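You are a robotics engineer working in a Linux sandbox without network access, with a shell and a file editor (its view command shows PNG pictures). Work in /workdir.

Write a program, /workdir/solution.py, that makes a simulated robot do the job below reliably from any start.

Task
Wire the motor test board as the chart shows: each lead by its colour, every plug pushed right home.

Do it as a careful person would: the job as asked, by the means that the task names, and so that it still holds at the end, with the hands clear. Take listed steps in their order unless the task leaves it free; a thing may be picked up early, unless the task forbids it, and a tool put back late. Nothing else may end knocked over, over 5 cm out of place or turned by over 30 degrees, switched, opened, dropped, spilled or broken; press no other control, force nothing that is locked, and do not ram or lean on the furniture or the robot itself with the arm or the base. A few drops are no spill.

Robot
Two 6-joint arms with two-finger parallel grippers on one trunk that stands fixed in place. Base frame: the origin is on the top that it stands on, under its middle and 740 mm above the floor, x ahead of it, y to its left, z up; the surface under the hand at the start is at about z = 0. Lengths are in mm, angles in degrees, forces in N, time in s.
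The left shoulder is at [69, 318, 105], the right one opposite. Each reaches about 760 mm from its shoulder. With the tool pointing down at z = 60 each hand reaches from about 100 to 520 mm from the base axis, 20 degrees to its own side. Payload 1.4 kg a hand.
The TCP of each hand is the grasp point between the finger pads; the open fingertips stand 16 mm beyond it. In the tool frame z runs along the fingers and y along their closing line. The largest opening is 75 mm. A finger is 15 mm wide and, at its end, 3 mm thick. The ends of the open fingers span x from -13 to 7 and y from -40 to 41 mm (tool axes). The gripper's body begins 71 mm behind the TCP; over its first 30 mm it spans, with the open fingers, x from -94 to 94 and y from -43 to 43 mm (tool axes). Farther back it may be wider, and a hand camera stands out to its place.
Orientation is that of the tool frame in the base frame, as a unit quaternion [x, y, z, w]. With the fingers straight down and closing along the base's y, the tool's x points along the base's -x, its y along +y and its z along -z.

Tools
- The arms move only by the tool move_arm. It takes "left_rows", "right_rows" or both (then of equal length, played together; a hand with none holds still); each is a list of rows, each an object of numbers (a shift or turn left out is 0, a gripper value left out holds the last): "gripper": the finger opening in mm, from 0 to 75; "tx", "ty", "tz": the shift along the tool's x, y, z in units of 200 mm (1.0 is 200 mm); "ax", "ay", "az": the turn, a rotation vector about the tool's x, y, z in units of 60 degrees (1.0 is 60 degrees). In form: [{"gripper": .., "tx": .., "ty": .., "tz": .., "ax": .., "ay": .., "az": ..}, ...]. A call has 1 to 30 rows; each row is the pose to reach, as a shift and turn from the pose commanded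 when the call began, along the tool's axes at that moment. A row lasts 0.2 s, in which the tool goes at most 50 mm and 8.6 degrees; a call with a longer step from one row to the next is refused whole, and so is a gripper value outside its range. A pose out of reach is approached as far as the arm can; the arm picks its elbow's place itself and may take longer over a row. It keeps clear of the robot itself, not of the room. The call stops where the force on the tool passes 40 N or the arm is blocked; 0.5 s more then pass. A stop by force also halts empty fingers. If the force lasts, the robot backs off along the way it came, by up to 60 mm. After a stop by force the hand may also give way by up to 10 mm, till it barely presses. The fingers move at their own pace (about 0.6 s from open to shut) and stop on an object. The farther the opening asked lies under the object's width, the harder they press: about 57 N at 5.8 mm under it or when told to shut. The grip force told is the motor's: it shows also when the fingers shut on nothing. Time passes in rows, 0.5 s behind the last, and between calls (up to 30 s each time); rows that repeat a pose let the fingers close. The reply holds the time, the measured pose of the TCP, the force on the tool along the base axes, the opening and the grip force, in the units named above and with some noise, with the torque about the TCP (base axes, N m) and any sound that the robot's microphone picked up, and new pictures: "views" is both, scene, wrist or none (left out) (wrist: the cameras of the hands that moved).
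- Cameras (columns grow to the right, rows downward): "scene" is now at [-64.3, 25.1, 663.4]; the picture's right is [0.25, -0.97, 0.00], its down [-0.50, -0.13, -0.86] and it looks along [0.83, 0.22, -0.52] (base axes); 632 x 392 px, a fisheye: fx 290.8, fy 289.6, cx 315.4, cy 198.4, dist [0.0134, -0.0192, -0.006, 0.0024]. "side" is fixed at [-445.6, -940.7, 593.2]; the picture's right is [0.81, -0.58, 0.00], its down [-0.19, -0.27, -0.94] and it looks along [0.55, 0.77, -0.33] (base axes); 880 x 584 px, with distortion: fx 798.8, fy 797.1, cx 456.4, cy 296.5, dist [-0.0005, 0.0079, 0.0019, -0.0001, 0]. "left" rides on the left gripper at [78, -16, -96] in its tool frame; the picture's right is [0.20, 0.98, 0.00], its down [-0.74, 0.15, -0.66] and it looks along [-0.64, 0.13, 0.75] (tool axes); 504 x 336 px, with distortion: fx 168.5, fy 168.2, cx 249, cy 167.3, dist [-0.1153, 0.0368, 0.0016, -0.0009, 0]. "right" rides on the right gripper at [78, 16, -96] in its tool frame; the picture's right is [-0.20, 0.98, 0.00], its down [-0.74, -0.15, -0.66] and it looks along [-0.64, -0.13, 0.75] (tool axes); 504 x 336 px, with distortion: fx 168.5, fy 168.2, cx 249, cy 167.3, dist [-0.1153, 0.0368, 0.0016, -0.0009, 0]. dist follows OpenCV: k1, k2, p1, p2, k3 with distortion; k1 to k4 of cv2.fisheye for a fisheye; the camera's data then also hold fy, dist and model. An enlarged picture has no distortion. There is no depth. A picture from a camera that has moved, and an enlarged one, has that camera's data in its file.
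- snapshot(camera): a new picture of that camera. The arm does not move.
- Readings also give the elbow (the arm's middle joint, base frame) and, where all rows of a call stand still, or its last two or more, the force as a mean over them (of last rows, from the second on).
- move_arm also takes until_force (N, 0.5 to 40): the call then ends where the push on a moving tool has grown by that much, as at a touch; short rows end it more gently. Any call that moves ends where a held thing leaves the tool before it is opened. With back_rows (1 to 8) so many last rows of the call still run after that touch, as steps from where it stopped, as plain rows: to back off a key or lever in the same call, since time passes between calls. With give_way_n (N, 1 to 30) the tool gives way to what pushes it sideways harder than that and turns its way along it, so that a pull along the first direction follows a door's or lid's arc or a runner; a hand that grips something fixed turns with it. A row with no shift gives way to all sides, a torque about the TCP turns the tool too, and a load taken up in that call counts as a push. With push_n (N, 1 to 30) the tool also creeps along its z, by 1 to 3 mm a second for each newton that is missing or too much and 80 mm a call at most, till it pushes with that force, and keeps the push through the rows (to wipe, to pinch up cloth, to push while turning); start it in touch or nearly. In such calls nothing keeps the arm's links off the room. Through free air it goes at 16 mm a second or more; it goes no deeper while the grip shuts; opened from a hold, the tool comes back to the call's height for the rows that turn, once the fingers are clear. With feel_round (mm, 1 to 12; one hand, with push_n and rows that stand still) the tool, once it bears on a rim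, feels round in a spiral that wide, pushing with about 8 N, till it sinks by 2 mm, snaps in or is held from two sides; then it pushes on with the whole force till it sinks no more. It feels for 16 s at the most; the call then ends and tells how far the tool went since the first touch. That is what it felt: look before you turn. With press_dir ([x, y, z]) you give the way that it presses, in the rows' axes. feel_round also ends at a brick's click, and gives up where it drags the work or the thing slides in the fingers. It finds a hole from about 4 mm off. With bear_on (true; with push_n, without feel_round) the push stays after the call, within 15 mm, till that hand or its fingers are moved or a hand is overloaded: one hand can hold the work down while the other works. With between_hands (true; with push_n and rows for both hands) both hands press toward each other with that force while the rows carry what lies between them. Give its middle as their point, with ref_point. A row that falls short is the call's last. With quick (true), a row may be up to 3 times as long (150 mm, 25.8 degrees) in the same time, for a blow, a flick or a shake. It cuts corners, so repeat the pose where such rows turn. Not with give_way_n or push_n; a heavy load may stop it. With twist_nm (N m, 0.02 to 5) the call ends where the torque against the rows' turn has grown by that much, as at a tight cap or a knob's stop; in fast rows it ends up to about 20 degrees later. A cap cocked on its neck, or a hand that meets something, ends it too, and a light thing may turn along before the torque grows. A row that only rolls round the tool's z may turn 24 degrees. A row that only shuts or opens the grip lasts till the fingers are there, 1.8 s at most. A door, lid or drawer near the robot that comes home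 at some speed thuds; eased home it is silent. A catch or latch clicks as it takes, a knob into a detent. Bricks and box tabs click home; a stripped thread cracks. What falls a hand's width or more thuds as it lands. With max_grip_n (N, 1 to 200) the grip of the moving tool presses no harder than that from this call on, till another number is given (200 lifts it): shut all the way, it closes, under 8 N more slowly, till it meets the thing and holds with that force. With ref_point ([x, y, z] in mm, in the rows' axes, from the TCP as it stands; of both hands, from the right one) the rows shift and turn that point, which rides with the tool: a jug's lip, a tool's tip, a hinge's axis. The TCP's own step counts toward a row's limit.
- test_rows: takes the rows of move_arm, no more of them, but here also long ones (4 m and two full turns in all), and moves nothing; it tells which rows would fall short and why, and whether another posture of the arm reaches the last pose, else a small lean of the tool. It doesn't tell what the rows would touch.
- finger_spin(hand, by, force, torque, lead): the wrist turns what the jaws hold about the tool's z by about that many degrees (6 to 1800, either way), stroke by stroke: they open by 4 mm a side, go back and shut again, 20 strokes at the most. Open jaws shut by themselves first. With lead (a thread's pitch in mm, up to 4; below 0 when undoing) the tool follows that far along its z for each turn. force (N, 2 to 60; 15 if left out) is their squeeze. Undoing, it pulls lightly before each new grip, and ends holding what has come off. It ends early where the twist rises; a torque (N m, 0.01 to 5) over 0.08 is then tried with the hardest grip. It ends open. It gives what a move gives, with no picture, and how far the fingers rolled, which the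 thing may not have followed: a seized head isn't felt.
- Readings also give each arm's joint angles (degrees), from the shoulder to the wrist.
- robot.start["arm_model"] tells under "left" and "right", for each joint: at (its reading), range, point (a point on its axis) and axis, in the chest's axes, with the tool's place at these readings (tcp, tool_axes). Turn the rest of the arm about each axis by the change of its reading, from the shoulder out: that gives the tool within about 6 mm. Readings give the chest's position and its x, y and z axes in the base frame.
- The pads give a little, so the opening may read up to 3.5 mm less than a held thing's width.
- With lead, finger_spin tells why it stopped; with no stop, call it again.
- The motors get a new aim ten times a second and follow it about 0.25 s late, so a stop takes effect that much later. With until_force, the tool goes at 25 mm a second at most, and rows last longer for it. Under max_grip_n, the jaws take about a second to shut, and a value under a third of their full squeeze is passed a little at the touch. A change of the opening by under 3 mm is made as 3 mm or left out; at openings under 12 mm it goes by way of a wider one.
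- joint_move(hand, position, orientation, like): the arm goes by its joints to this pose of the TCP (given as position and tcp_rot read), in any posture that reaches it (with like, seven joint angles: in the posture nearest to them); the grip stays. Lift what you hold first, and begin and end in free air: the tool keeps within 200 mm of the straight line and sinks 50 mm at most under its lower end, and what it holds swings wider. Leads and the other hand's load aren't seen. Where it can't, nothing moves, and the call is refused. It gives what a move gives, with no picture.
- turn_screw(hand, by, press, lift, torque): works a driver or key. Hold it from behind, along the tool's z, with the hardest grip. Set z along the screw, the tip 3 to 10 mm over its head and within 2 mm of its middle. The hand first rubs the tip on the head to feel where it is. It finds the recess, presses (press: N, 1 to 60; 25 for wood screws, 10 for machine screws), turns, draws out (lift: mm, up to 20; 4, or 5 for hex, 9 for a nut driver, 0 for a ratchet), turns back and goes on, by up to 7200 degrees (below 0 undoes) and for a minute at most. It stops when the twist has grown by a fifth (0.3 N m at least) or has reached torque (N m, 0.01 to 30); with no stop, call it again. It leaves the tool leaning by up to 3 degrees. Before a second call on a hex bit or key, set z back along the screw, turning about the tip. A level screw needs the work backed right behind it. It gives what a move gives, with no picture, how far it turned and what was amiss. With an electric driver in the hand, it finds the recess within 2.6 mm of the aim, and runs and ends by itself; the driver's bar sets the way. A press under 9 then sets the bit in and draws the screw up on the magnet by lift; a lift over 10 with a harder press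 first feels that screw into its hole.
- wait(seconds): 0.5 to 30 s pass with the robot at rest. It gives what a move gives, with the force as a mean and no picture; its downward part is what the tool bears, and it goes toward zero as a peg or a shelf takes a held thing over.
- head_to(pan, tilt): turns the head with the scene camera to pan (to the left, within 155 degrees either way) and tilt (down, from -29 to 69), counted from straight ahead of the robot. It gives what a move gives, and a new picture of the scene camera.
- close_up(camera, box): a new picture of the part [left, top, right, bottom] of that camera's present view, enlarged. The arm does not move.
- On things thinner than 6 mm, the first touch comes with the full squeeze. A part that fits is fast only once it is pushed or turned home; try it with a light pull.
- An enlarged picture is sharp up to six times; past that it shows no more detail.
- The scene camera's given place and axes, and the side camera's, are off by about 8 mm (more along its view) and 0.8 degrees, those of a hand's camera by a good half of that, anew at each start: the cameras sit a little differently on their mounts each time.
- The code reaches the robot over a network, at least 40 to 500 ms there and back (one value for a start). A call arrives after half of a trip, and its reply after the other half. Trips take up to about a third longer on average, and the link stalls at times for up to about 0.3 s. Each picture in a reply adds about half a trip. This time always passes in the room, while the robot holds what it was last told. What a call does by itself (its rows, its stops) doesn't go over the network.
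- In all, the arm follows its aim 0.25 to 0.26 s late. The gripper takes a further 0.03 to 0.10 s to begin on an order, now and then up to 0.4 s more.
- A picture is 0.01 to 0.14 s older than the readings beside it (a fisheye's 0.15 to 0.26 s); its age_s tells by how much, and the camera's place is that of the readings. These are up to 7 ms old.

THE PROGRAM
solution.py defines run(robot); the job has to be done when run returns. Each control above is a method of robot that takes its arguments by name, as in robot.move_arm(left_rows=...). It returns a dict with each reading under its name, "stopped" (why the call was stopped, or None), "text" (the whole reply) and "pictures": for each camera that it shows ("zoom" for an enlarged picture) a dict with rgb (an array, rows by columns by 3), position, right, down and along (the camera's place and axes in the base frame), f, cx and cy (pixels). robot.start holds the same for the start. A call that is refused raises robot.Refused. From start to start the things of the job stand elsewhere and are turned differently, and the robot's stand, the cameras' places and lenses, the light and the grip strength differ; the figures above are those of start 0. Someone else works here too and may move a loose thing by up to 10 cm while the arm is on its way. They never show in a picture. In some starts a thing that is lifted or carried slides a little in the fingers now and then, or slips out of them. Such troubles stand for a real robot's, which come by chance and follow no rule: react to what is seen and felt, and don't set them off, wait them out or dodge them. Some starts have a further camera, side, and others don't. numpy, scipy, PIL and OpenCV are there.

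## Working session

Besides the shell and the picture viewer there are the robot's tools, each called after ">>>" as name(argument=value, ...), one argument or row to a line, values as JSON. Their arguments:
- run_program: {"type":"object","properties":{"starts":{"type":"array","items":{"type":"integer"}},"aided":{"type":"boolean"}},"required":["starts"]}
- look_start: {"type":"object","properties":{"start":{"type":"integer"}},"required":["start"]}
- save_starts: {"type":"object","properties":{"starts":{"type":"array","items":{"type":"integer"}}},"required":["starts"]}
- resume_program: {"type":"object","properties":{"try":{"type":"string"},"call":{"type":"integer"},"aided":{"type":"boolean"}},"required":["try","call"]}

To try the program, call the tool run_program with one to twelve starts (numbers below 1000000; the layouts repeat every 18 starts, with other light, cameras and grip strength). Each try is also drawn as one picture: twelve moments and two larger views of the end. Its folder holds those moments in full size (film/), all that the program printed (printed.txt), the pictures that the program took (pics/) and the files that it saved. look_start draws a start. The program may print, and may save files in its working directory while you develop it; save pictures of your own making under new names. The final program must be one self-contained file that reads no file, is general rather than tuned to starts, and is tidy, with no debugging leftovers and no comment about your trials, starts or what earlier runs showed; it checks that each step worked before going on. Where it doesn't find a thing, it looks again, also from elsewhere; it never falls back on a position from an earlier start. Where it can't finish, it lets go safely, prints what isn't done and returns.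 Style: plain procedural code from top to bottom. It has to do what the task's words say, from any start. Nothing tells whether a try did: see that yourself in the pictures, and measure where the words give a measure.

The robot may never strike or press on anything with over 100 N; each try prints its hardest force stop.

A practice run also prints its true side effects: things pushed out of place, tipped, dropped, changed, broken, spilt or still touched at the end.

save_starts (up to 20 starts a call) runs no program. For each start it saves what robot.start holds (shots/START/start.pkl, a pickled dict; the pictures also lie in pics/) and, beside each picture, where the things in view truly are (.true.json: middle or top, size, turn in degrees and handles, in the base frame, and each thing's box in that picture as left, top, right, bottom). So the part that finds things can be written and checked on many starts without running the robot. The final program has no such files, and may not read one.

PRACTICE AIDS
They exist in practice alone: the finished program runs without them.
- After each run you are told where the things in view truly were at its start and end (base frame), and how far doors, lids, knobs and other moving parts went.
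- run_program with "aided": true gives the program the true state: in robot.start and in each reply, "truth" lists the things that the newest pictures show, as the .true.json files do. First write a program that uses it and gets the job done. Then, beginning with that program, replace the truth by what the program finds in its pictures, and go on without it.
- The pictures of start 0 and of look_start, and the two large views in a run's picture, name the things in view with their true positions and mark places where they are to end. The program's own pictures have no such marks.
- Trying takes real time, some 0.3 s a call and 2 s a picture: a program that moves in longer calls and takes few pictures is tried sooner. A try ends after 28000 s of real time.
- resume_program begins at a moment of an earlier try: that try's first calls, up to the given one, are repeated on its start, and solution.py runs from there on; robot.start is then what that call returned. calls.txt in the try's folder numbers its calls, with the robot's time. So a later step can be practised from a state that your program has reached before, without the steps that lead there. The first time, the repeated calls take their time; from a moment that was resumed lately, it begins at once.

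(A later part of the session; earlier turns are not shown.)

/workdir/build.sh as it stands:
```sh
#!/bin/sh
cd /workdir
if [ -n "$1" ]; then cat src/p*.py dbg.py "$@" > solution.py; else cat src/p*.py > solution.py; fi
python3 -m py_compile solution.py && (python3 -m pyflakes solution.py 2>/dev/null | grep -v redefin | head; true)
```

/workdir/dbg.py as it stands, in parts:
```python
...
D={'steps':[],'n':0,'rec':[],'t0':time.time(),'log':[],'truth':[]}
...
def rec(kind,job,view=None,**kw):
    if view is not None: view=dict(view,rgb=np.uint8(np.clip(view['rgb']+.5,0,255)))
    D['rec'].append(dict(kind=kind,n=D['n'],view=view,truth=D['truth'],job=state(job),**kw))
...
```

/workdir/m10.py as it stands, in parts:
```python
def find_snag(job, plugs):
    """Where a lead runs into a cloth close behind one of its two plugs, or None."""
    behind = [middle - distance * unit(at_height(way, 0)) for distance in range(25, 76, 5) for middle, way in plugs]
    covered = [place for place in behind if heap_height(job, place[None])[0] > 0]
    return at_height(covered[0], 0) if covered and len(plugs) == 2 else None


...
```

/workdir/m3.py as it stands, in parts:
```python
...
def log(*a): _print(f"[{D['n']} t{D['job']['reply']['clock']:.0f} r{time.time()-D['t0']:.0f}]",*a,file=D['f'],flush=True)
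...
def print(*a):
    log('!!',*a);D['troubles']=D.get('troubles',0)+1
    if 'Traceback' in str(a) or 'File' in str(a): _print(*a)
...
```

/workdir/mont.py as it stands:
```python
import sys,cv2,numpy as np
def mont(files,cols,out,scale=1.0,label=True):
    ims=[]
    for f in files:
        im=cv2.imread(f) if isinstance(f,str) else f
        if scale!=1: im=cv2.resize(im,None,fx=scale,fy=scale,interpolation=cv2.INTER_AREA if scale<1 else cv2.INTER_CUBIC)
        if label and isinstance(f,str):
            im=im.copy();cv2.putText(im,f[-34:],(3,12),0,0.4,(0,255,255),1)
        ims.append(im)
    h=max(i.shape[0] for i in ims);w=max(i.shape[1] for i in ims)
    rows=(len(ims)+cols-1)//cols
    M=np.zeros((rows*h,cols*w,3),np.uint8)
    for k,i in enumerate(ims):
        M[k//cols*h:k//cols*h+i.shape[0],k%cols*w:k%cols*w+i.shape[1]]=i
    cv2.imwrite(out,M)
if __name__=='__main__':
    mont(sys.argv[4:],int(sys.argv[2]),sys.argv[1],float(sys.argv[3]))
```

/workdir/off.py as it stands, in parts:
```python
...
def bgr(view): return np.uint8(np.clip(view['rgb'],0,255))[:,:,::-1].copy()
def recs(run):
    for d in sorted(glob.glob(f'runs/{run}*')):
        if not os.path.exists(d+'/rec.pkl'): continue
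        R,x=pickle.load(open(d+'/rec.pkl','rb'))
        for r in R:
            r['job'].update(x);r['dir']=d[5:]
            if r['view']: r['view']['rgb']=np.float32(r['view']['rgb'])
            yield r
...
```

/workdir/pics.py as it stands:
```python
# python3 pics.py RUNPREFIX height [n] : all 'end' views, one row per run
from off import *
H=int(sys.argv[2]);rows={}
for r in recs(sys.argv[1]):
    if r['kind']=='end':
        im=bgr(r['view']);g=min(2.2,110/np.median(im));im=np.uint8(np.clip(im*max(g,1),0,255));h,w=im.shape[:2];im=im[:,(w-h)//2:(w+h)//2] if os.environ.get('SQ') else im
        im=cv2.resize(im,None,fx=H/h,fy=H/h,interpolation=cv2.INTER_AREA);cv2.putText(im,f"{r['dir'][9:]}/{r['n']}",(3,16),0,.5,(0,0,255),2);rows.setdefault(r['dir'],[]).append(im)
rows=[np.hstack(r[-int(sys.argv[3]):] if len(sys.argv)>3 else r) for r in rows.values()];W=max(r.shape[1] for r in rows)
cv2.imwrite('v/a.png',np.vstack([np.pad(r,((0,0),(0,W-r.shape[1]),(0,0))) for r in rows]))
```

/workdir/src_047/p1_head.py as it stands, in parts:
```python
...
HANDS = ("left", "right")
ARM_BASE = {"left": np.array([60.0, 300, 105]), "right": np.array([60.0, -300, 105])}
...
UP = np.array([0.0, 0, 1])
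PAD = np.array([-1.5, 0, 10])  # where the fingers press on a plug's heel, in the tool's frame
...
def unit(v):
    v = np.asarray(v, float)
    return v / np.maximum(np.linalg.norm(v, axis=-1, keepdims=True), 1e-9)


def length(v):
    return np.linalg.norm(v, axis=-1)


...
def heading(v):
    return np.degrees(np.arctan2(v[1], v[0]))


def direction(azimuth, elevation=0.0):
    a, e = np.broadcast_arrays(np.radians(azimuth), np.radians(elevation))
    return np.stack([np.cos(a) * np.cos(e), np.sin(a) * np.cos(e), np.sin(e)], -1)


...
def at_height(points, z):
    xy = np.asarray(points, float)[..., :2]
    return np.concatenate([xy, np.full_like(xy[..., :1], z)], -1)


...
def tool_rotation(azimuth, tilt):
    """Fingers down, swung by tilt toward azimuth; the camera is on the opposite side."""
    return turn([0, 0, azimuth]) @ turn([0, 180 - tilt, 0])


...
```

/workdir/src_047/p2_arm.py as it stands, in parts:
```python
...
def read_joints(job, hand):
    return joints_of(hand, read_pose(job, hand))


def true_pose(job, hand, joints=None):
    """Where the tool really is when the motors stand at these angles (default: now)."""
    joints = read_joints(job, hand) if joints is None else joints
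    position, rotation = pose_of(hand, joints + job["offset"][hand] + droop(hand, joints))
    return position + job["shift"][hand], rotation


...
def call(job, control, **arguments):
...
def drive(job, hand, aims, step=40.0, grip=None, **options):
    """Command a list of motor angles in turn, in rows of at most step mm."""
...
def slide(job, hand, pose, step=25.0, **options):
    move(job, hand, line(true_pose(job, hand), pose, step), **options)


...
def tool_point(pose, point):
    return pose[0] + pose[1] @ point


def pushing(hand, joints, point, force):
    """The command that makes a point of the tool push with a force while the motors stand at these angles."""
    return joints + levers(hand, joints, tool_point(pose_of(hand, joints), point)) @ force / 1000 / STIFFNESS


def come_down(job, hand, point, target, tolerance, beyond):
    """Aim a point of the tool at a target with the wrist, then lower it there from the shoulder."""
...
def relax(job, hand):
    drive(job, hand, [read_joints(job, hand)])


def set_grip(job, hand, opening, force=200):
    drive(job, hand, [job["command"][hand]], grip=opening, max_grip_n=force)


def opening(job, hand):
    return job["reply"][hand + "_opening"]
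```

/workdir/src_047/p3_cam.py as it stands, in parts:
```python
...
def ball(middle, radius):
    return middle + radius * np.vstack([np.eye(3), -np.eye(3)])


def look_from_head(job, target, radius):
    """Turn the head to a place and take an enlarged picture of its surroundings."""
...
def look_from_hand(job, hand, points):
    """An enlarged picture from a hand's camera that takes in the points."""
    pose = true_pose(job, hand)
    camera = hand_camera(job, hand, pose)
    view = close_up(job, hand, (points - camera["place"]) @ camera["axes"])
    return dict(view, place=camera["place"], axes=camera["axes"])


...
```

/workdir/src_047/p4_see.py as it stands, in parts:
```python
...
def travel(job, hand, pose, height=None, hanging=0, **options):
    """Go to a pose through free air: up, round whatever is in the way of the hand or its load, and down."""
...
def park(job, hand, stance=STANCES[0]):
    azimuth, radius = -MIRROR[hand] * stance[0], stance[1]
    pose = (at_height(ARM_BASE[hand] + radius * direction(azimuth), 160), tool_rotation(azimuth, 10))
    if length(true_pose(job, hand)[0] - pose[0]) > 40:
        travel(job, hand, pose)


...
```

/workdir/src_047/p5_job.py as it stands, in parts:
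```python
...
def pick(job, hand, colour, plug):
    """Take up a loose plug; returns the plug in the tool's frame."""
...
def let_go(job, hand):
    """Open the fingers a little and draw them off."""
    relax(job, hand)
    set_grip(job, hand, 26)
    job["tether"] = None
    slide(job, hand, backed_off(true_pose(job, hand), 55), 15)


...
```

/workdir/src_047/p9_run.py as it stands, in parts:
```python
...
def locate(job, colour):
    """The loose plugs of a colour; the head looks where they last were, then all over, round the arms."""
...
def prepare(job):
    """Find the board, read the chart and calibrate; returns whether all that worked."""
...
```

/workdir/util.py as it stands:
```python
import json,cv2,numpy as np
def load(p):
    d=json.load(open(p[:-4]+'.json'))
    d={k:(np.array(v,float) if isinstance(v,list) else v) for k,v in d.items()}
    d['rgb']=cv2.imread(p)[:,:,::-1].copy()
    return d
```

View /workdir/v/a.png

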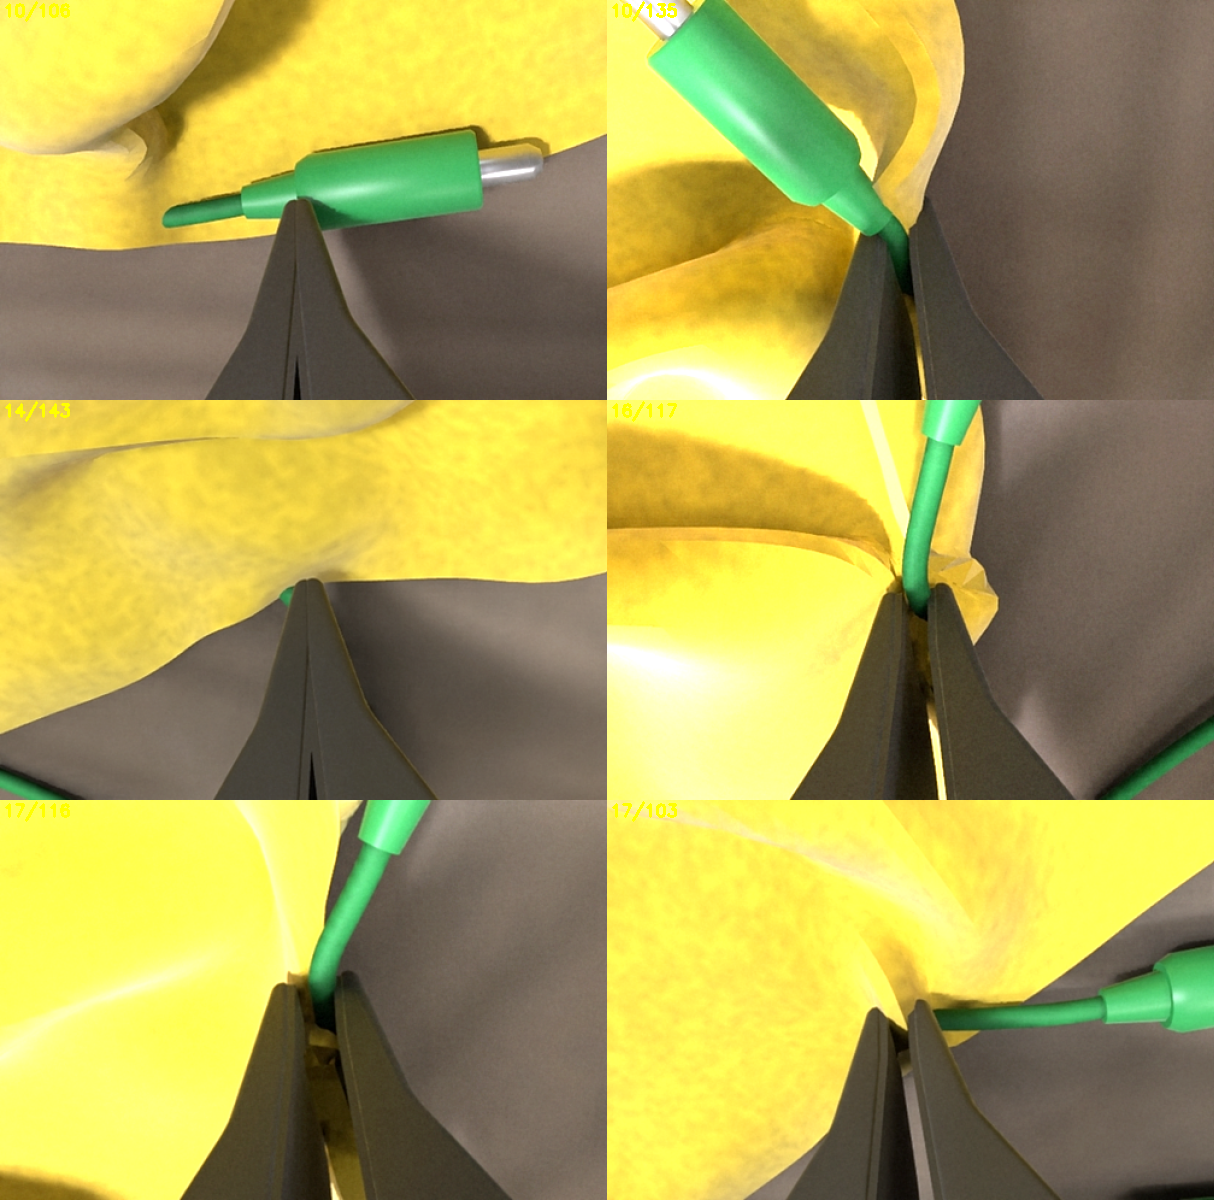

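```bash
cd /workdir && for r in 040 041 043; do echo "== $r"; awk '/^def main/{n++} n>=2' runs/${r}_start17/solution.py | tail -n +9 | cut -c1-210 | head -40; done; SQ=1 python3 pics.py 041 260 6; cp v/a.png v/b.png;  SQ=1 python3 pics.py 043 260 6
```

```text
== 040
    def st(w): log('  pull',length(true_pose(job,L)[0]-true_pose(job,R)[0])//1,np.array(job['reply']['left_ft_force'])@w//1,np.array(job['reply']['right_ft_force'])//1,true_pose(job,R)[0]-snag,opening(job,L),op
    pick(job,L,c,far,14);az=heading(ARM_BASE[L]-snag);rot=true_pose(job,L)[1]
    slide(job,L,(snag+190*direction(az-10,25),rot),20)
    r=tool_rotation(heading(snag-ARM_BASE[R]),5);travel(job,R,(snag+55*UP,r),grip=50);settle(job,R)
    v=look_from_hand(job,R,ball(snag+20*near[1],60));rec('end',job,v)
    near=min(find_plugs(job,v,c,near[0],55),key=lambda p:length(p[0][0]-near[0]))[0];snag=at_height(hem_behind(v,near),0);log('snag',snag,length(snag-near[0]))
    out=unit(at_height(near[1],0))
    call(job,'wait',seconds=.5);save(job,f"job{D['n']}")
    try:
        if V<2:
            spot=snag-6*out;r=tool_rotation(heading(out),14)
            travel(job,R,(spot+30*UP-r@tip,r),grip=12);come_down(job,R,tip,spot+3*UP,1.5,4);j0=read_joints(job,R)
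            drive(job,R,[pushing(R,j0,tip,-24*UP)],step=8);hpic()
            w=direction(az,(40,62)[V]);rot=tool_rotation(az+180,55)
            slide(job,L,(snag+195*w,rot),20);st(w)
            for d in range(210,301,15):
                slide(job,L,(snag+d*w,rot),20);st(w)
                if d in(225,255): hpic()
                if d==255: drive(job,R,[pushing(R,j0,tip,-24*UP-6*direction(az))],step=8)
            pic()
        else:
            spot=snag-22*out+(28*np.cross(UP,out) if V==2 else 16*np.cross(UP,out));r=tool_rotation(heading(out)-(0 if V==2 else 90),14)
            travel(job,R,(spot+30*UP-r@tip,r),grip=44);come_down(job,R,tip,spot+3*UP,1.5,4);j0=read_joints(job,R)
            drive(job,R,[pushing(R,j0,tip,-6*UP)],step=8);set_grip(job,R,0);relax(job,R);hpic()
            slide(job,R,(spot+50*UP,r));hold=snag+100*UP;slide(job,R,(hold,tool_rotation(az,50) if V==2 else turn(60*np.cross(direction(az),UP))@r));hpic();j0=read_joints(job,R)
            w=direction(az,10);rot=tool_rotation(az+180,55)
            slide(job,L,(hold+215*w,rot),20);st(w)
            for k,d in enumerate(range(230,321,15)):
                slide(job,L,(hold+d*w,rot),20);drive(job,R,[pushing(R,j0,tip,-4*k*w)],step=8);st(w)
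                if k==3: hpic()
            pic()
    except Trouble as t: log('T',t);pic()
    relax(job,L);relax(job,R);set_grip(job,R,30);slide(job,R,backed_off(true_pose(job,R),50));pic()
== 041
    def st(w): log('  pull',length(true_pose(job,L)[0]-true_pose(job,R)[0])//1,np.array(job['reply']['left_ft_force'])@w//1,np.array(job['reply']['right_ft_force'])//1,true_pose(job,R)[0]-snag,opening(job,L),op
    pick(job,L,c,far,14);az=heading(ARM_BASE[L]-snag);rot=true_pose(job,L)[1]
    slide(job,L,(snag+190*direction(az-10,25),rot),20)
    r=tool_rotation(heading(snag-ARM_BASE[R]),5);snag=snag+45*direction(az);travel(job,R,(snag+55*UP+[10,-10,0],r),grip=50);settle(job,R)
    v=look_from_hand(job,R,ball(snag+30*near[1],70));rec('end',job,v)
    near=min(find_plugs(job,v,c,snag+50*near[1],70),key=lambda p:length(p[0][0]-snag))[0];snag=at_height(hem_behind(v,near),0);log('snag',snag,length(snag-near[0]))
    out=unit(at_height(near[1],0))
    call(job,'wait',seconds=.5);save(job,f"job{D['n']}")
    try:
        if V<2:
            spot=snag-6*out;r=tool_rotation(heading(out),14)
            travel(job,R,(spot+30*UP-r@tip,r),grip=12);come_down(job,R,tip,spot+3*UP,1.5,4);j0=read_joints(job,R)
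            drive(job,R,[pushing(R,j0,tip,-24*UP)],step=8);hpic()
            w=direction(az,(40,62)[V]);rot=tool_rotation(az+180,55)
            slide(job,L,(snag+195*w,rot),20);st(w)
            for d in range(210,301,15):
                slide(job,L,(snag+d*w,rot),20);st(w)
                if d in(225,255): hpic()
                if d==255: drive(job,R,[pushing(R,j0,tip,-24*UP-6*direction(az))],step=8)
            pic()
        else:
            spot=snag-22*out+(28*np.cross(UP,out) if V==2 else 16*np.cross(UP,out));r=tool_rotation(heading(out)-(0 if V==2 else 90),14)
            travel(job,R,(spot+30*UP-r@tip,r),grip=44);come_down(job,R,tip,spot+3*UP,1.5,4);j0=read_joints(job,R)
            drive(job,R,[pushing(R,j0,tip,-6*UP)],step=8);set_grip(job,R,0);relax(job,R);hpic()
            slide(job,R,(spot+50*UP,r));hold=snag+100*UP;slide(job,R,(hold,tool_rotation(az,50) if V==2 else turn(60*np.cross(direction(az),UP))@r));hpic();j0=read_joints(job,R)
            w=direction(az,10);rot=tool_rotation(az+180,55)
            slide(job,L,(hold+215*w,rot),20);st(w)
            for k,d in enumerate(range(230,321,15)):
                slide(job,L,(hold+d*w,rot),20);drive(job,R,[pushing(R,j0,tip,-4*k*w)],step=8);st(w)
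                if k==3: hpic()
            pic()
    except Trouble as t: log('T',t);pic()
    relax(job,L);relax(job,R);set_grip(job,R,30);slide(job,R,backed_off(true_pose(job,R),50));pic()
== 043
    def st(w): log('  pull',length(true_pose(job,L)[0]-true_pose(job,R)[0])//1,np.array(job['reply']['left_ft_force'])//1,np.array(job['reply']['right_ft_force'])//1,opening(job,L),opening(job,R))
    def pinch(h,spot,r):
        travel(job,h,(spot+45*UP-r@tip,r),grip=44);come_down(job,h,tip,spot+3*UP,2,4)
        drive(job,h,[pushing(h,read_joints(job,h),tip,-5*UP)],step=8);set_grip(job,h,0);relax(job,h);log('  pull pinched',opening(job,h))
    r=tool_rotation(heading(near[1])-125,5);travel(job,R,(snag+55*UP,r),grip=70);settle(job,R)
    v=look_from_hand(job,R,ball(snag+20*near[1],65))
    near=min(find_plugs(job,v,c,near[0],70),key=lambda p:length(p[0][0]-near[0]))[0];snag=at_height(hem_behind(v,near),0);log('snag',snag,length(snag-near[0]))
    out=unit(at_height(near[1],0));az=heading(ARM_BASE[L]-snag)
    try:
        if V in(0,2):
            park(job,R);pick(job,L,c,(near,0,far)[V],14);rot=tool_rotation(az+180,55)
            slide(job,L,(snag+(90,0,170)[V]*direction(az,30),rot),20)
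            pinch(R,snag-(80,0,20)[V]*out+[-35,0,0],tool_rotation(0,14));hold=snag+100*UP-60*direction(az)
            r=turn(62*np.cross(direction(az),UP))@tool_rotation(az-90,0);slide(job,R,(hold,r));j0=read_joints(job,R)
            w=direction(az,3);d=(150,0,250)[V];F=0
            for k in range(22):
                slide(job,L,(hold+d*w,rot),20);f=-np.array(job['reply']['left_ft_force'])@w
                F=max(F,f-8);drive(job,R,[pushing(R,j0,tip,-F*w)],step=8);st(w);d+=12 if f<18 else 5
                if length(np.array(job['reply']['left_ft_force']))>32: break
            hpic(L);pic(hold+80*w)
            for k in range(3): call(job,'wait',seconds=5);st(w)
            for k in range(6): d+=5;slide(job,L,(hold+d*w,rot),20);st(w)
        else:
            r=tool_rotation(heading(out)+180,(0,5,0,35)[V]);p=np.array([(0,1.5,0,6)[V],0,16]);spot=snag+(0,6.5,0,6)[V]*out
            if V==1: park(job,R);corner=snag+[-85,-15,0];pinch(L,corner,tool_rotation(heading(corner-ARM_BASE[L]),40));slide(job,L,(corner+[-45,25,20],true_pose(job,L)[1]))
            travel(job,R,(spot+25*UP-r@p,r),grip=16);come_down(job,R,p,spot,1,5);set_grip(job,R,0);hpic();log('  pull cable',opening(job,R))
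            if V==1:
                j0=read_joints(job,L);a=true_pose(job,L)[0];w=direction(-55,55);r=tool_rotation(heading(out)+180,20)
                for k,d in enumerate(range(130,240,14)):
                    slide(job,R,(a+d*w,r),10);drive(job,L,[pushing(L,j0,tip,-2*k*w)],step=8);st(w)
                hpic();pic()
            else:
                slide(job,R,(spot+45*UP-r@p,r));r=tool_rotation(heading(out)+180,-45);slide(job,R,(spot+45*UP-r@p,r));hpic();pic()
                for z,x in((30,0),(20,0),(10,10),(0,25),(-10,40),(-10,60)): slide(job,R,(spot+z*UP-x*out-r@p,r));log('  pull',tool_point(true_pose(job,R),p)-spot,np.array(job['reply']['right_ft_force'])//1,open
                hpic()
    except Trouble as t: log('T',t)
    relax(job,L);relax(job,R);pic()
    for h in HANDS: let_go(job,h)
    for h in HANDS: park(job,h)
    pic(snag)
```

View /workdir/v/a.png

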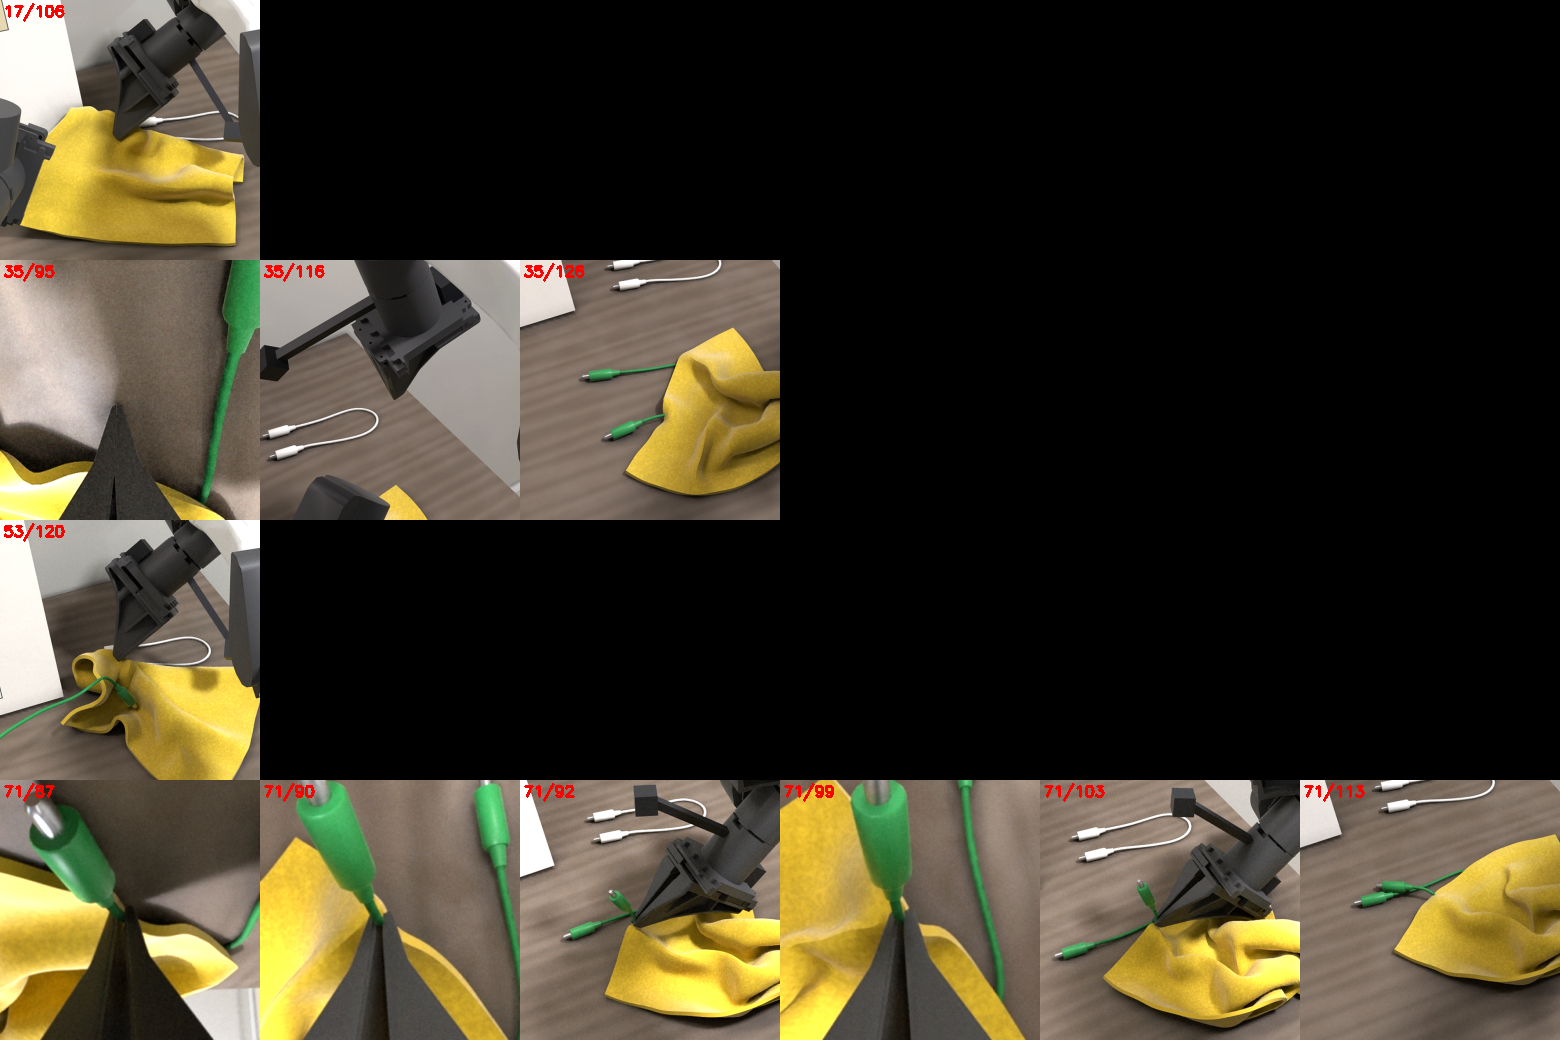

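```bash
cd /workdir && sed -n '1,/^def main/p' m10.py | head -n -1 > m11.py && cat >> m11.py <<'EOF'
def variant(job,starts):
    return int(np.argmin([length(np.array(pickle.load(open(f'/workdir/shots/{s}/start.pkl','rb'))['pictures']['scene']['position'])-job['eye']) for s in starts]))
def main(job):
    D['job']=job;D['f']=open('log.txt','w');D['c']=c='green'
    if not job['wiring']: prepare(job)
    V=variant(job,(17,35,53,71));log('variant',V)
    L,R=HANDS;tip=np.array([1.0,0,16]);job['busy']=L
    plugs=locate(job,c);snag=find_snag(job,plugs);near,far=sorted(plugs,key=lambda p:length(p[0]-snag))
    def pic(p): rec('end',job,look_from_head(job,p,110))
    def hpic(h=R): rec('end',job,look_from_hand(job,h,ball(tool_point(true_pose(job,h),tip)+35*way*(1 if h==R else -1),40)))
    out=unit(at_height(near[1],0));beside=unit(np.cross(UP,out)*(np.cross(UP,out)@(snag-far[0])))
    spot=snag-38*out+32*beside;rr=tool_rotation(heading(spot-ARM_BASE[R]),14)
    way=direction(heading(ARM_BASE[L]-snag),12)
    def st(): log('  pull',round(length(true_pose(job,L)[0]-true_pose(job,R)[0]),1),np.array(job['reply']['left_ft_force'])@way//1,np.array(job['reply']['right_ft_force'])//1,true_pose(job,R)[0]-spot,opening(job,L),opening(job,R))
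    pick(job,L,c,far);rot=true_pose(job,L)[1]
    slide(job,L,(snag+150*unit(way+.3*UP+[.5,0,0]),rot),20)
    travel(job,R,(spot+60*UP-rr@tip,rr),grip=(12,44)[V%2])
    try:
        come_down(job,R,tip,spot+3*UP,3,4);j0=read_joints(job,R)
        if V%2: drive(job,R,[pushing(R,j0,tip,-6*UP)],step=8);set_grip(job,R,0)
        F=(13,13,20,20)[V]
        drive(job,R,[pushing(R,j0,tip,-22*UP)],step=8)
        for d in range(220,400,15):
            slide(job,L,(snag+d*way,rot),20);st()
            if length(true_pose(job,L)[0]-snag)<d-7: break
        j1=read_joints(job,L)
        for k in range(3):
            drive(job,L,[pushing(L,read_joints(job,L),PAD,F*(k+2)/4*way)],step=8);drive(job,R,[pushing(R,j0,tip,-22*UP-F*(k+1)/6*way)],step=8);st()
        for k in range(7):
            if k%3==0: hpic();pic(snag+20*way)
            call(job,'wait',seconds=20);st()
    except Trouble as t: log('T',t)
    relax(job,L);relax(job,R);let_go(job,R);park(job,R);pic(snag);let_go(job,L)
EOF
./build.sh m3.py m11.py
```

```text
(no output)
```

>>> run_program(
  starts=[17,35,53,71],
)

```text
start 17: the program ran to its end; ended at 363 s after 143 calls; force stops 0; side effects: none; picture: runs/049_start17/film.png
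truly, at the start (base frame, mm): red lead middle [190.0, 789.0, 3.0]; red plug middle [195.0, 705.0, 6.0], turned 17.0 degrees; red plug middle [235.0, 718.0, 6.0], turned -162.0 degrees; black lead middle [306.0, 782.0, 3.0]; black plug middle [281.0, 701.0, 6.0], turned -4.0 degrees; black plug middle [323.0, 699.0, 6.0], turned 178.0 degrees; blue lead middle [371.0, 806.0, 3.0]; blue plug middle [358.0, 723.0, 6.0], turned 5.0 degrees; blue plug middle [400.0, 727.0, 6.0], turned -174.0 degrees; yellow lead middle [417.0, 709.0, 3.0]; yellow plug middle [403.0, 625.0, 6.0], turned 35.0 degrees; yellow plug middle [438.0, 649.0, 6.0], turned -144.0 degrees; green lead middle [395.0, -247.0, 4.0]; green plug middle [380.0, -164.0, 7.0], turned -62.0 degrees; green plug middle [422.0, -167.0, 6.0], turned 177.0 degrees; white lead middle [553.0, -343.0, 3.0]
truly, at the end (base frame, mm): red lead middle [190.0, 789.0, 3.0]; red plug middle [195.0, 705.0, 6.0], turned 17.0 degrees; red plug middle [235.0, 718.0, 6.0], turned -162.0 degrees; black lead middle [306.0, 782.0, 3.0]; black plug middle [281.0, 701.0, 6.0], turned -4.0 degrees; black plug middle [323.0, 699.0, 6.0], turned 178.0 degrees; blue lead middle [371.0, 806.0, 3.0]; blue plug middle [358.0, 723.0, 6.0], turned 5.0 degrees; blue plug middle [400.0, 727.0, 6.0], turned -174.0 degrees; yellow lead middle [417.0, 709.0, 3.0]; yellow plug middle [403.0, 625.0, 6.0], turned 35.0 degrees; yellow plug middle [438.0, 649.0, 6.0], turned -144.0 degrees; green lead middle [272.0, -79.0, 5.0]; green plug middle [256.0, -163.0, 9.0], turned 17.0 degrees; green plug middle [181.0, 22.0, 6.0], turned -139.0 degrees; white lead middle [553.0, -343.0, 3.0]

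start 35: the program ran to its end; ended at 317 s after 141 calls; force stops 0; side effects: none; picture: runs/049_start35/film.png
truly, at the start (base frame, mm): red lead middle [190.0, 789.0, 3.0]; red plug middle [195.0, 705.0, 6.0], turned 17.0 degrees; red plug middle [235.0, 718.0, 6.0], turned -162.0 degrees; black lead middle [306.0, 782.0, 3.0]; black plug middle [281.0, 701.0, 6.0], turned -4.0 degrees; black plug middle [323.0, 699.0, 6.0], turned 178.0 degrees; blue lead middle [371.0, 806.0, 3.0]; blue plug middle [358.0, 723.0, 6.0], turned 5.0 degrees; blue plug middle [400.0, 727.0, 6.0], turned -174.0 degrees; yellow lead middle [417.0, 709.0, 3.0]; yellow plug middle [403.0, 625.0, 6.0], turned 35.0 degrees; yellow plug middle [438.0, 649.0, 6.0], turned -144.0 degrees; green lead middle [395.0, -247.0, 4.0]; green plug middle [380.0, -164.0, 7.0], turned -62.0 degrees; green plug middle [422.0, -167.0, 6.0], turned 177.0 degrees; white lead middle [553.0, -343.0, 3.0]
truly, at the end (base frame, mm): red lead middle [190.0, 789.0, 3.0]; red plug middle [195.0, 705.0, 6.0], turned 17.0 degrees; red plug middle [235.0, 718.0, 6.0], turned -162.0 degrees; black lead middle [306.0, 782.0, 3.0]; black plug middle [281.0, 701.0, 6.0], turned -4.0 degrees; black plug middle [323.0, 699.0, 6.0], turned 178.0 degrees; blue lead middle [371.0, 806.0, 3.0]; blue plug middle [358.0, 723.0, 6.0], turned 5.0 degrees; blue plug middle [400.0, 727.0, 6.0], turned -174.0 degrees; yellow lead middle [417.0, 709.0, 3.0]; yellow plug middle [403.0, 625.0, 6.0], turned 35.0 degrees; yellow plug middle [438.0, 649.0, 6.0], turned -144.0 degrees; green lead middle [257.0, -86.0, 6.0]; green plug middle [243.0, -201.0, 9.0], turned 70.0 degrees; green plug middle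 [178.0, 28.0, 6.0], turned 33.0 degrees; white lead middle [553.0, -343.0, 3.0]

start 53: the program ran to its end; ended at 378 s after 141 calls; force stops 0; side effects: none; picture: runs/049_start53/film.png
truly, at the start (base frame, mm): red lead middle [190.0, 789.0, 3.0]; red plug middle [195.0, 705.0, 6.0], turned 17.0 degrees; red plug middle [235.0, 718.0, 6.0], turned -162.0 degrees; black lead middle [306.0, 782.0, 3.0]; black plug middle [281.0, 701.0, 6.0], turned -4.0 degrees; black plug middle [323.0, 699.0, 6.0], turned 178.0 degrees; blue lead middle [371.0, 806.0, 3.0]; blue plug middle [358.0, 723.0, 6.0], turned 5.0 degrees; blue plug middle [400.0, 727.0, 6.0], turned -174.0 degrees; yellow lead middle [417.0, 709.0, 3.0]; yellow plug middle [403.0, 625.0, 6.0], turned 35.0 degrees; yellow plug middle [438.0, 649.0, 6.0], turned -144.0 degrees; green lead middle [395.0, -247.0, 4.0]; green plug middle [380.0, -164.0, 7.0], turned -62.0 degrees; green plug middle [422.0, -167.0, 6.0], turned 177.0 degrees; white lead middle [553.0, -343.0, 3.0]
truly, at the end (base frame, mm): red lead middle [190.0, 789.0, 3.0]; red plug middle [195.0, 705.0, 6.0], turned 17.0 degrees; red plug middle [235.0, 718.0, 6.0], turned -162.0 degrees; black lead middle [306.0, 782.0, 3.0]; black plug middle [281.0, 701.0, 6.0], turned -4.0 degrees; black plug middle [323.0, 699.0, 6.0], turned 178.0 degrees; blue lead middle [371.0, 806.0, 3.0]; blue plug middle [358.0, 723.0, 6.0], turned 5.0 degrees; blue plug middle [400.0, 727.0, 6.0], turned -174.0 degrees; yellow lead middle [417.0, 709.0, 3.0]; yellow plug middle [403.0, 625.0, 6.0], turned 35.0 degrees; yellow plug middle [438.0, 649.0, 6.0], turned -144.0 degrees; green lead middle [258.0, -63.0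, 5.0]; green plug middle [240.0, -158.0, 9.0], turned 3.0 degrees; green plug middle [179.0, 52.0, 6.0], turned -148.0 degrees; white lead middle [553.0, -343.0, 3.0]

start 71: the program ran to its end; ended at 335 s after 139 calls; force stops 0; side effects: none; picture: runs/049_start71/film.png
truly, at the start (base frame, mm): red lead middle [190.0, 789.0, 3.0]; red plug middle [195.0, 705.0, 6.0], turned 17.0 degrees; red plug middle [235.0, 718.0, 6.0], turned -162.0 degrees; black lead middle [306.0, 782.0, 3.0]; black plug middle [281.0, 701.0, 6.0], turned -4.0 degrees; black plug middle [323.0, 699.0, 6.0], turned 178.0 degrees; blue lead middle [371.0, 806.0, 3.0]; blue plug middle [358.0, 723.0, 6.0], turned 5.0 degrees; blue plug middle [400.0, 727.0, 6.0], turned -174.0 degrees; yellow lead middle [417.0, 709.0, 3.0]; yellow plug middle [403.0, 625.0, 6.0], turned 35.0 degrees; yellow plug middle [438.0, 649.0, 6.0], turned -144.0 degrees; green lead middle [395.0, -247.0, 4.0]; green plug middle [380.0, -164.0, 7.0], turned -62.0 degrees; green plug middle [422.0, -167.0, 6.0], turned 177.0 degrees; white lead middle [553.0, -343.0, 3.0]
truly, at the end (base frame, mm): red lead middle [190.0, 789.0, 3.0]; red plug middle [195.0, 705.0, 6.0], turned 17.0 degrees; red plug middle [235.0, 718.0, 6.0], turned -162.0 degrees; black lead middle [306.0, 782.0, 3.0]; black plug middle [281.0, 701.0, 6.0], turned -4.0 degrees; black plug middle [323.0, 699.0, 6.0], turned 178.0 degrees; blue lead middle [371.0, 806.0, 3.0]; blue plug middle [358.0, 723.0, 6.0], turned 5.0 degrees; blue plug middle [400.0, 727.0, 6.0], turned -174.0 degrees; yellow lead middle [417.0, 709.0, 3.0]; yellow plug middle [403.0, 625.0, 6.0], turned 35.0 degrees; yellow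 plug middle [438.0, 649.0, 6.0], turned -144.0 degrees; green lead middle [256.0, -81.0, 5.0]; green plug middle [255.0, -195.0, 9.0], turned 45.0 degrees; green plug middle [181.0, 40.0, 6.0], turned -156.0 degrees; white lead middle [553.0, -343.0, 3.0]
```

```bash
cd /workdir && for d in runs/049*; do echo $d; grep -h -E "pull|T |>>|!!" $d/log.txt | grep -v ste | cut -c1-130 | tail -12; done; SQ=1 python3 pics.py 049 250
```

```text
runs/049_start17
[109 t182 r144]   pull 317.8 -9.0 [ 1.  2. 18.] [-9.9 -1.3 14.8] 10.5 12.0
[110 t184 r147]   pull 327.2 -4.0 [ 1. -1. 19.] [-9.9 -1.2 14.9] 10.5 12.0
[112 t186 r156]   pull 332.2 -5.0 [ 1.  2. 18.] [-9.4 -3.4 14.9] 10.5 12.0
[114 t189 r167]   pull 337.5 -8.0 [-3.  2. 18.] [-9.4 -3.8 14.8] 10.5 12.2
[116 t192 r178]   pull 344.4 -10.0 [ 0.  3. 21.] [-10.1  -3.4  14.8] 10.5 12.2
[120 t215 r233]   pull 346.0 -10.0 [ 0.  2. 19.] [-9.8 -4.1 14.8] 10.5 12.4
[121 t236 r281]   pull 346.5 -10.0 [-2.  4. 20.] [-9.9 -4.5 14.8] 10.5 12.4
[122 t257 r326]   pull 346.7 -9.0 [-2.  4. 20.] [-10.   -4.5  14.8] 10.5 12.4
[126 t280 r377]   pull 346.6 -9.0 [-3.  3. 20.] [-10.3  -4.4  14.8] 10.5 12.2
[127 t301 r422]   pull 346.5 -9.0 [-1.  3. 19.] [-10.7  -4.3  14.6] 10.5 12.2
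[128 t322 r466]   pull 346.3 -8.0 [-1.  4. 20.] [-11.   -4.2  14.7] 10.5 12.2
[132 t346 r517]   pull 346.0 -9.0 [-2.  4. 20.] [-11.3  -4.   14.8] 10.5 12.2
runs/049_start35
[107 t146 r141]   pull 318.1 -1.0 [ 1.  0. 15.] [-11.6  -0.1  11.2] 10.4 2.2
[108 t147 r144]   pull 327.5 -10.0 [ 1. -2. 14.] [-11.6   0.   11.3] 10.4 2.2
[110 t149 r151]   pull 332.6 -3.0 [ 1.  1. 16.] [-11.6  -1.1  11.5] 10.4 2.2
[112 t152 r161]   pull 339.1 -8.0 [-2.  3. 16.] [-11.6  -1.9  11. ] 10.4 2.2
[114 t154 r180]   pull 346.1 -10.0 [-5.  5. 16.] [-12.8  -1.1  11. ] 10.4 2.2
[118 t176 r240]   pull 346.7 -11.0 [-2.  5. 17.] [-13.1  -1.   11.1] 10.4 2.2
[119 t197 r293]   pull 347.1 -9.0 [-2.  4. 16.] [-13.1  -0.9  11.1] 10.4 2.2
[120 t217 r339]   pull 347.6 -9.0 [-3.  5. 16.] [-13.   -0.9  11.1] 10.4 2.2
[124 t239 r401]   pull 347.9 -8.0 [-3.  4. 16.] [-13.   -0.9  11.3] 10.4 1.9
[125 t260 r480]   pull 349.1 -8.0 [-3.  4. 17.] [-15.2  -1.5  11.7] 10.4 1.9
[126 t280 r537]   pull 349.3 -8.0 [-3.  4. 15.] [-16.1  -1.9  11.7] 10.4 1.5
[130 t303 r598]   pull 349.4 -8.0 [-2.  4. 17.] [-16.6  -2.1  11.9] 10.4 1.5
runs/049_start53
[107 t192 r146]   pull 303.9 -5.0 [ 0.  0. 19.] [-7.1 -0.2 14.3] 10.5 12.0
[108 t193 r150]   pull 316.5 -4.0 [ 1. -1. 19.] [-7.1 -0.3 14.4] 10.5 12.0
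[110 t197 r163]   pull 330.1 -7.0 [-1.  2. 19.] [-6.9 -2.6 14.2] 10.5 12.1
[112 t200 r196]   pull 340.7 -12.0 [-1.  5. 20.] [-9.6 -0.4 14.3] 10.5 12.0
[114 t204 r234]   pull 350.6 -14.0 [-4.  6. 20.] [-11.5   2.   14.1] 10.5 11.6
[118 t228 r492]   pull 356.3 -13.0 [-4.  6. 20.] [-10.7   0.5  13.9] 10.5 11.4
[119 t249 r731]   pull 361.1 -13.0 [-3.  6. 20.] [-8.7 -1.9 14.1] 10.5 10.8
[120 t270 r977]   pull 362.4 -13.0 [-2.  6. 20.] [-7.6 -2.3 14.2] 10.5 11.1
[124 t294 r1217]   pull 363.8 -13.0 [-3.  6. 20.] [-7.  -2.8 14.1] 10.5 11.2
[125 t315 r1450]   pull 364.2 -12.0 [-2.  6. 20.] [-6.5 -2.7 14. ] 10.5 11.3
[126 t336 r1678]   pull 364.4 -12.0 [-2.  6. 20.] [-6.  -2.5 14.3] 10.5 11.4
[130 t359 r1981]   pull 364.3 -12.0 [-3.  7. 21.] [-5.7 -2.2 14.3] 10.5 11.2
runs/049_start71
[105 t159 r135]   pull 290.4 -8.0 [ 1.  0. 16.] [-10.2  -0.9  12.6] 10.5 3.8
[106 t160 r138]   pull 301.0 -9.0 [ 0. -1. 17.] [-10.2  -0.9  12.6] 10.5 3.8
[108 t163 r148]   pull 312.2 -7.0 [ 1.  3. 16.] [-10.9  -1.4  12.4] 10.5 3.8
[110 t166 r162]   pull 322.1 -13.0 [-6.  4. 17.] [-14.    1.   12.2] 10.5 3.8
[112 t169 r190]   pull 328.7 -15.0 [-6.  8. 19.] [-18.1   4.1  12.1] 10.5 3.8
[116 t192 r399]   pull 329.3 -14.0 [-4.  6. 18.] [-19.    4.3  12.5] 10.5 3.8
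[117 t212 r457]   pull 329.5 -15.0 [-5.  6. 19.] [-19.3   4.2  12.2] 10.5 3.8
[118 t233 r500]   pull 329.7 -14.0 [-5.  7. 18.] [-19.3   4.2  12.2] 10.5 3.8
[122 t256 r541]   pull 330.1 -14.0 [-4.  7. 18.] [-19.3   4.2  12.2] 10.5 3.8
[123 t276 r594]   pull 329.9 -13.0 [-5.  7. 18.] [-19.5   4.3  12.2] 10.5 3.8
[124 t297 r662]   pull 329.9 -14.0 [-4.  7. 19.] [-19.3   4.4  12.2] 10.5 3.8
[128 t319 r833]   pull 329.7 -13.0 [-5.  7. 19.] [-19.5   4.4  12.3] 10.5 3.8
```

View /workdir/v/a.png

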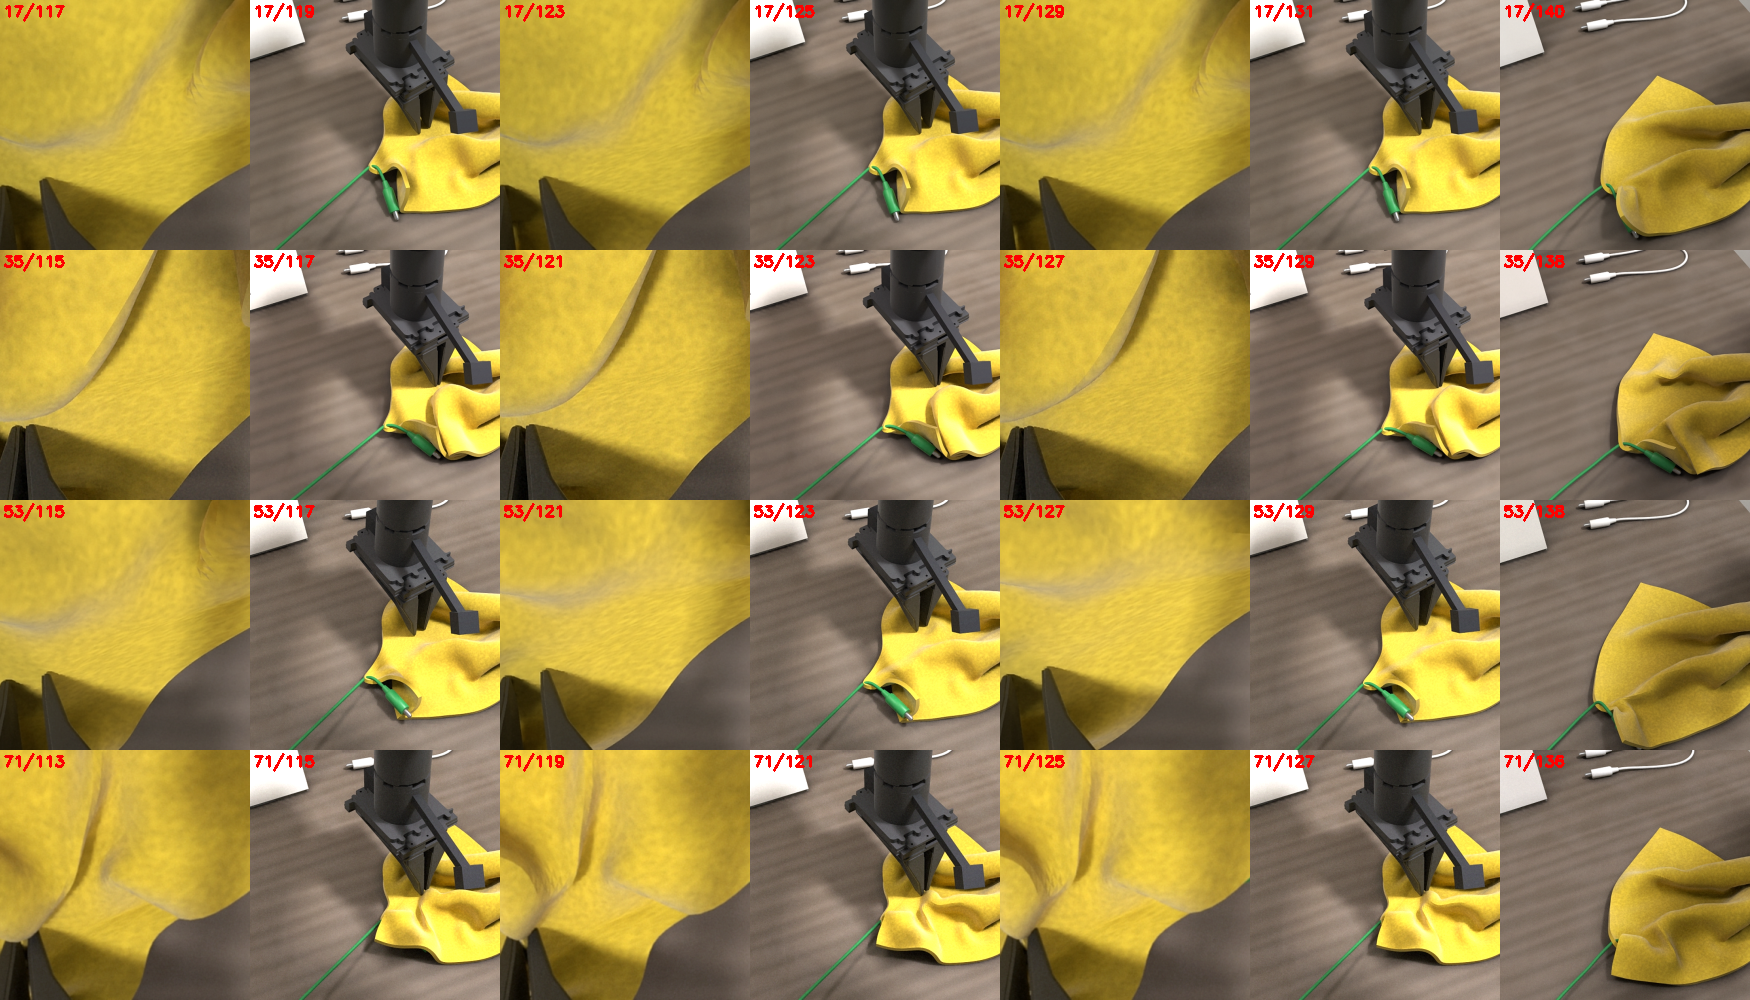

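```bash
cd /workdir && cat > t.py <<'EOF'
from off import *
ims=[]
want={('17',131):(.49,.67),('35',129):(.56,.72),('53',129):(.47,.73),('17',140):(.3,.75),('53',138):(.27,.83),('35',138):(.37,.78)}
for r in recs('049'):
    k=(r['dir'].split('start')[1],r['n'])
    if r['kind']=='end' and k in want:
        im=bgr(r['view']);h,w=im.shape[:2];x,y=int(want[k][0]*w),int(want[k][1]*h);s=int(.11*w)
        c=im[y-s:y+s,x-s:x+s];ims.append(cv2.resize(np.uint8(np.clip(c*1.3,0,255)),(400,400),interpolation=cv2.INTER_CUBIC))
print(im.shape)
mont(ims,3,'v/a.png')
EOF
python3 t.py
```

```text
(632, 632, 3)
```

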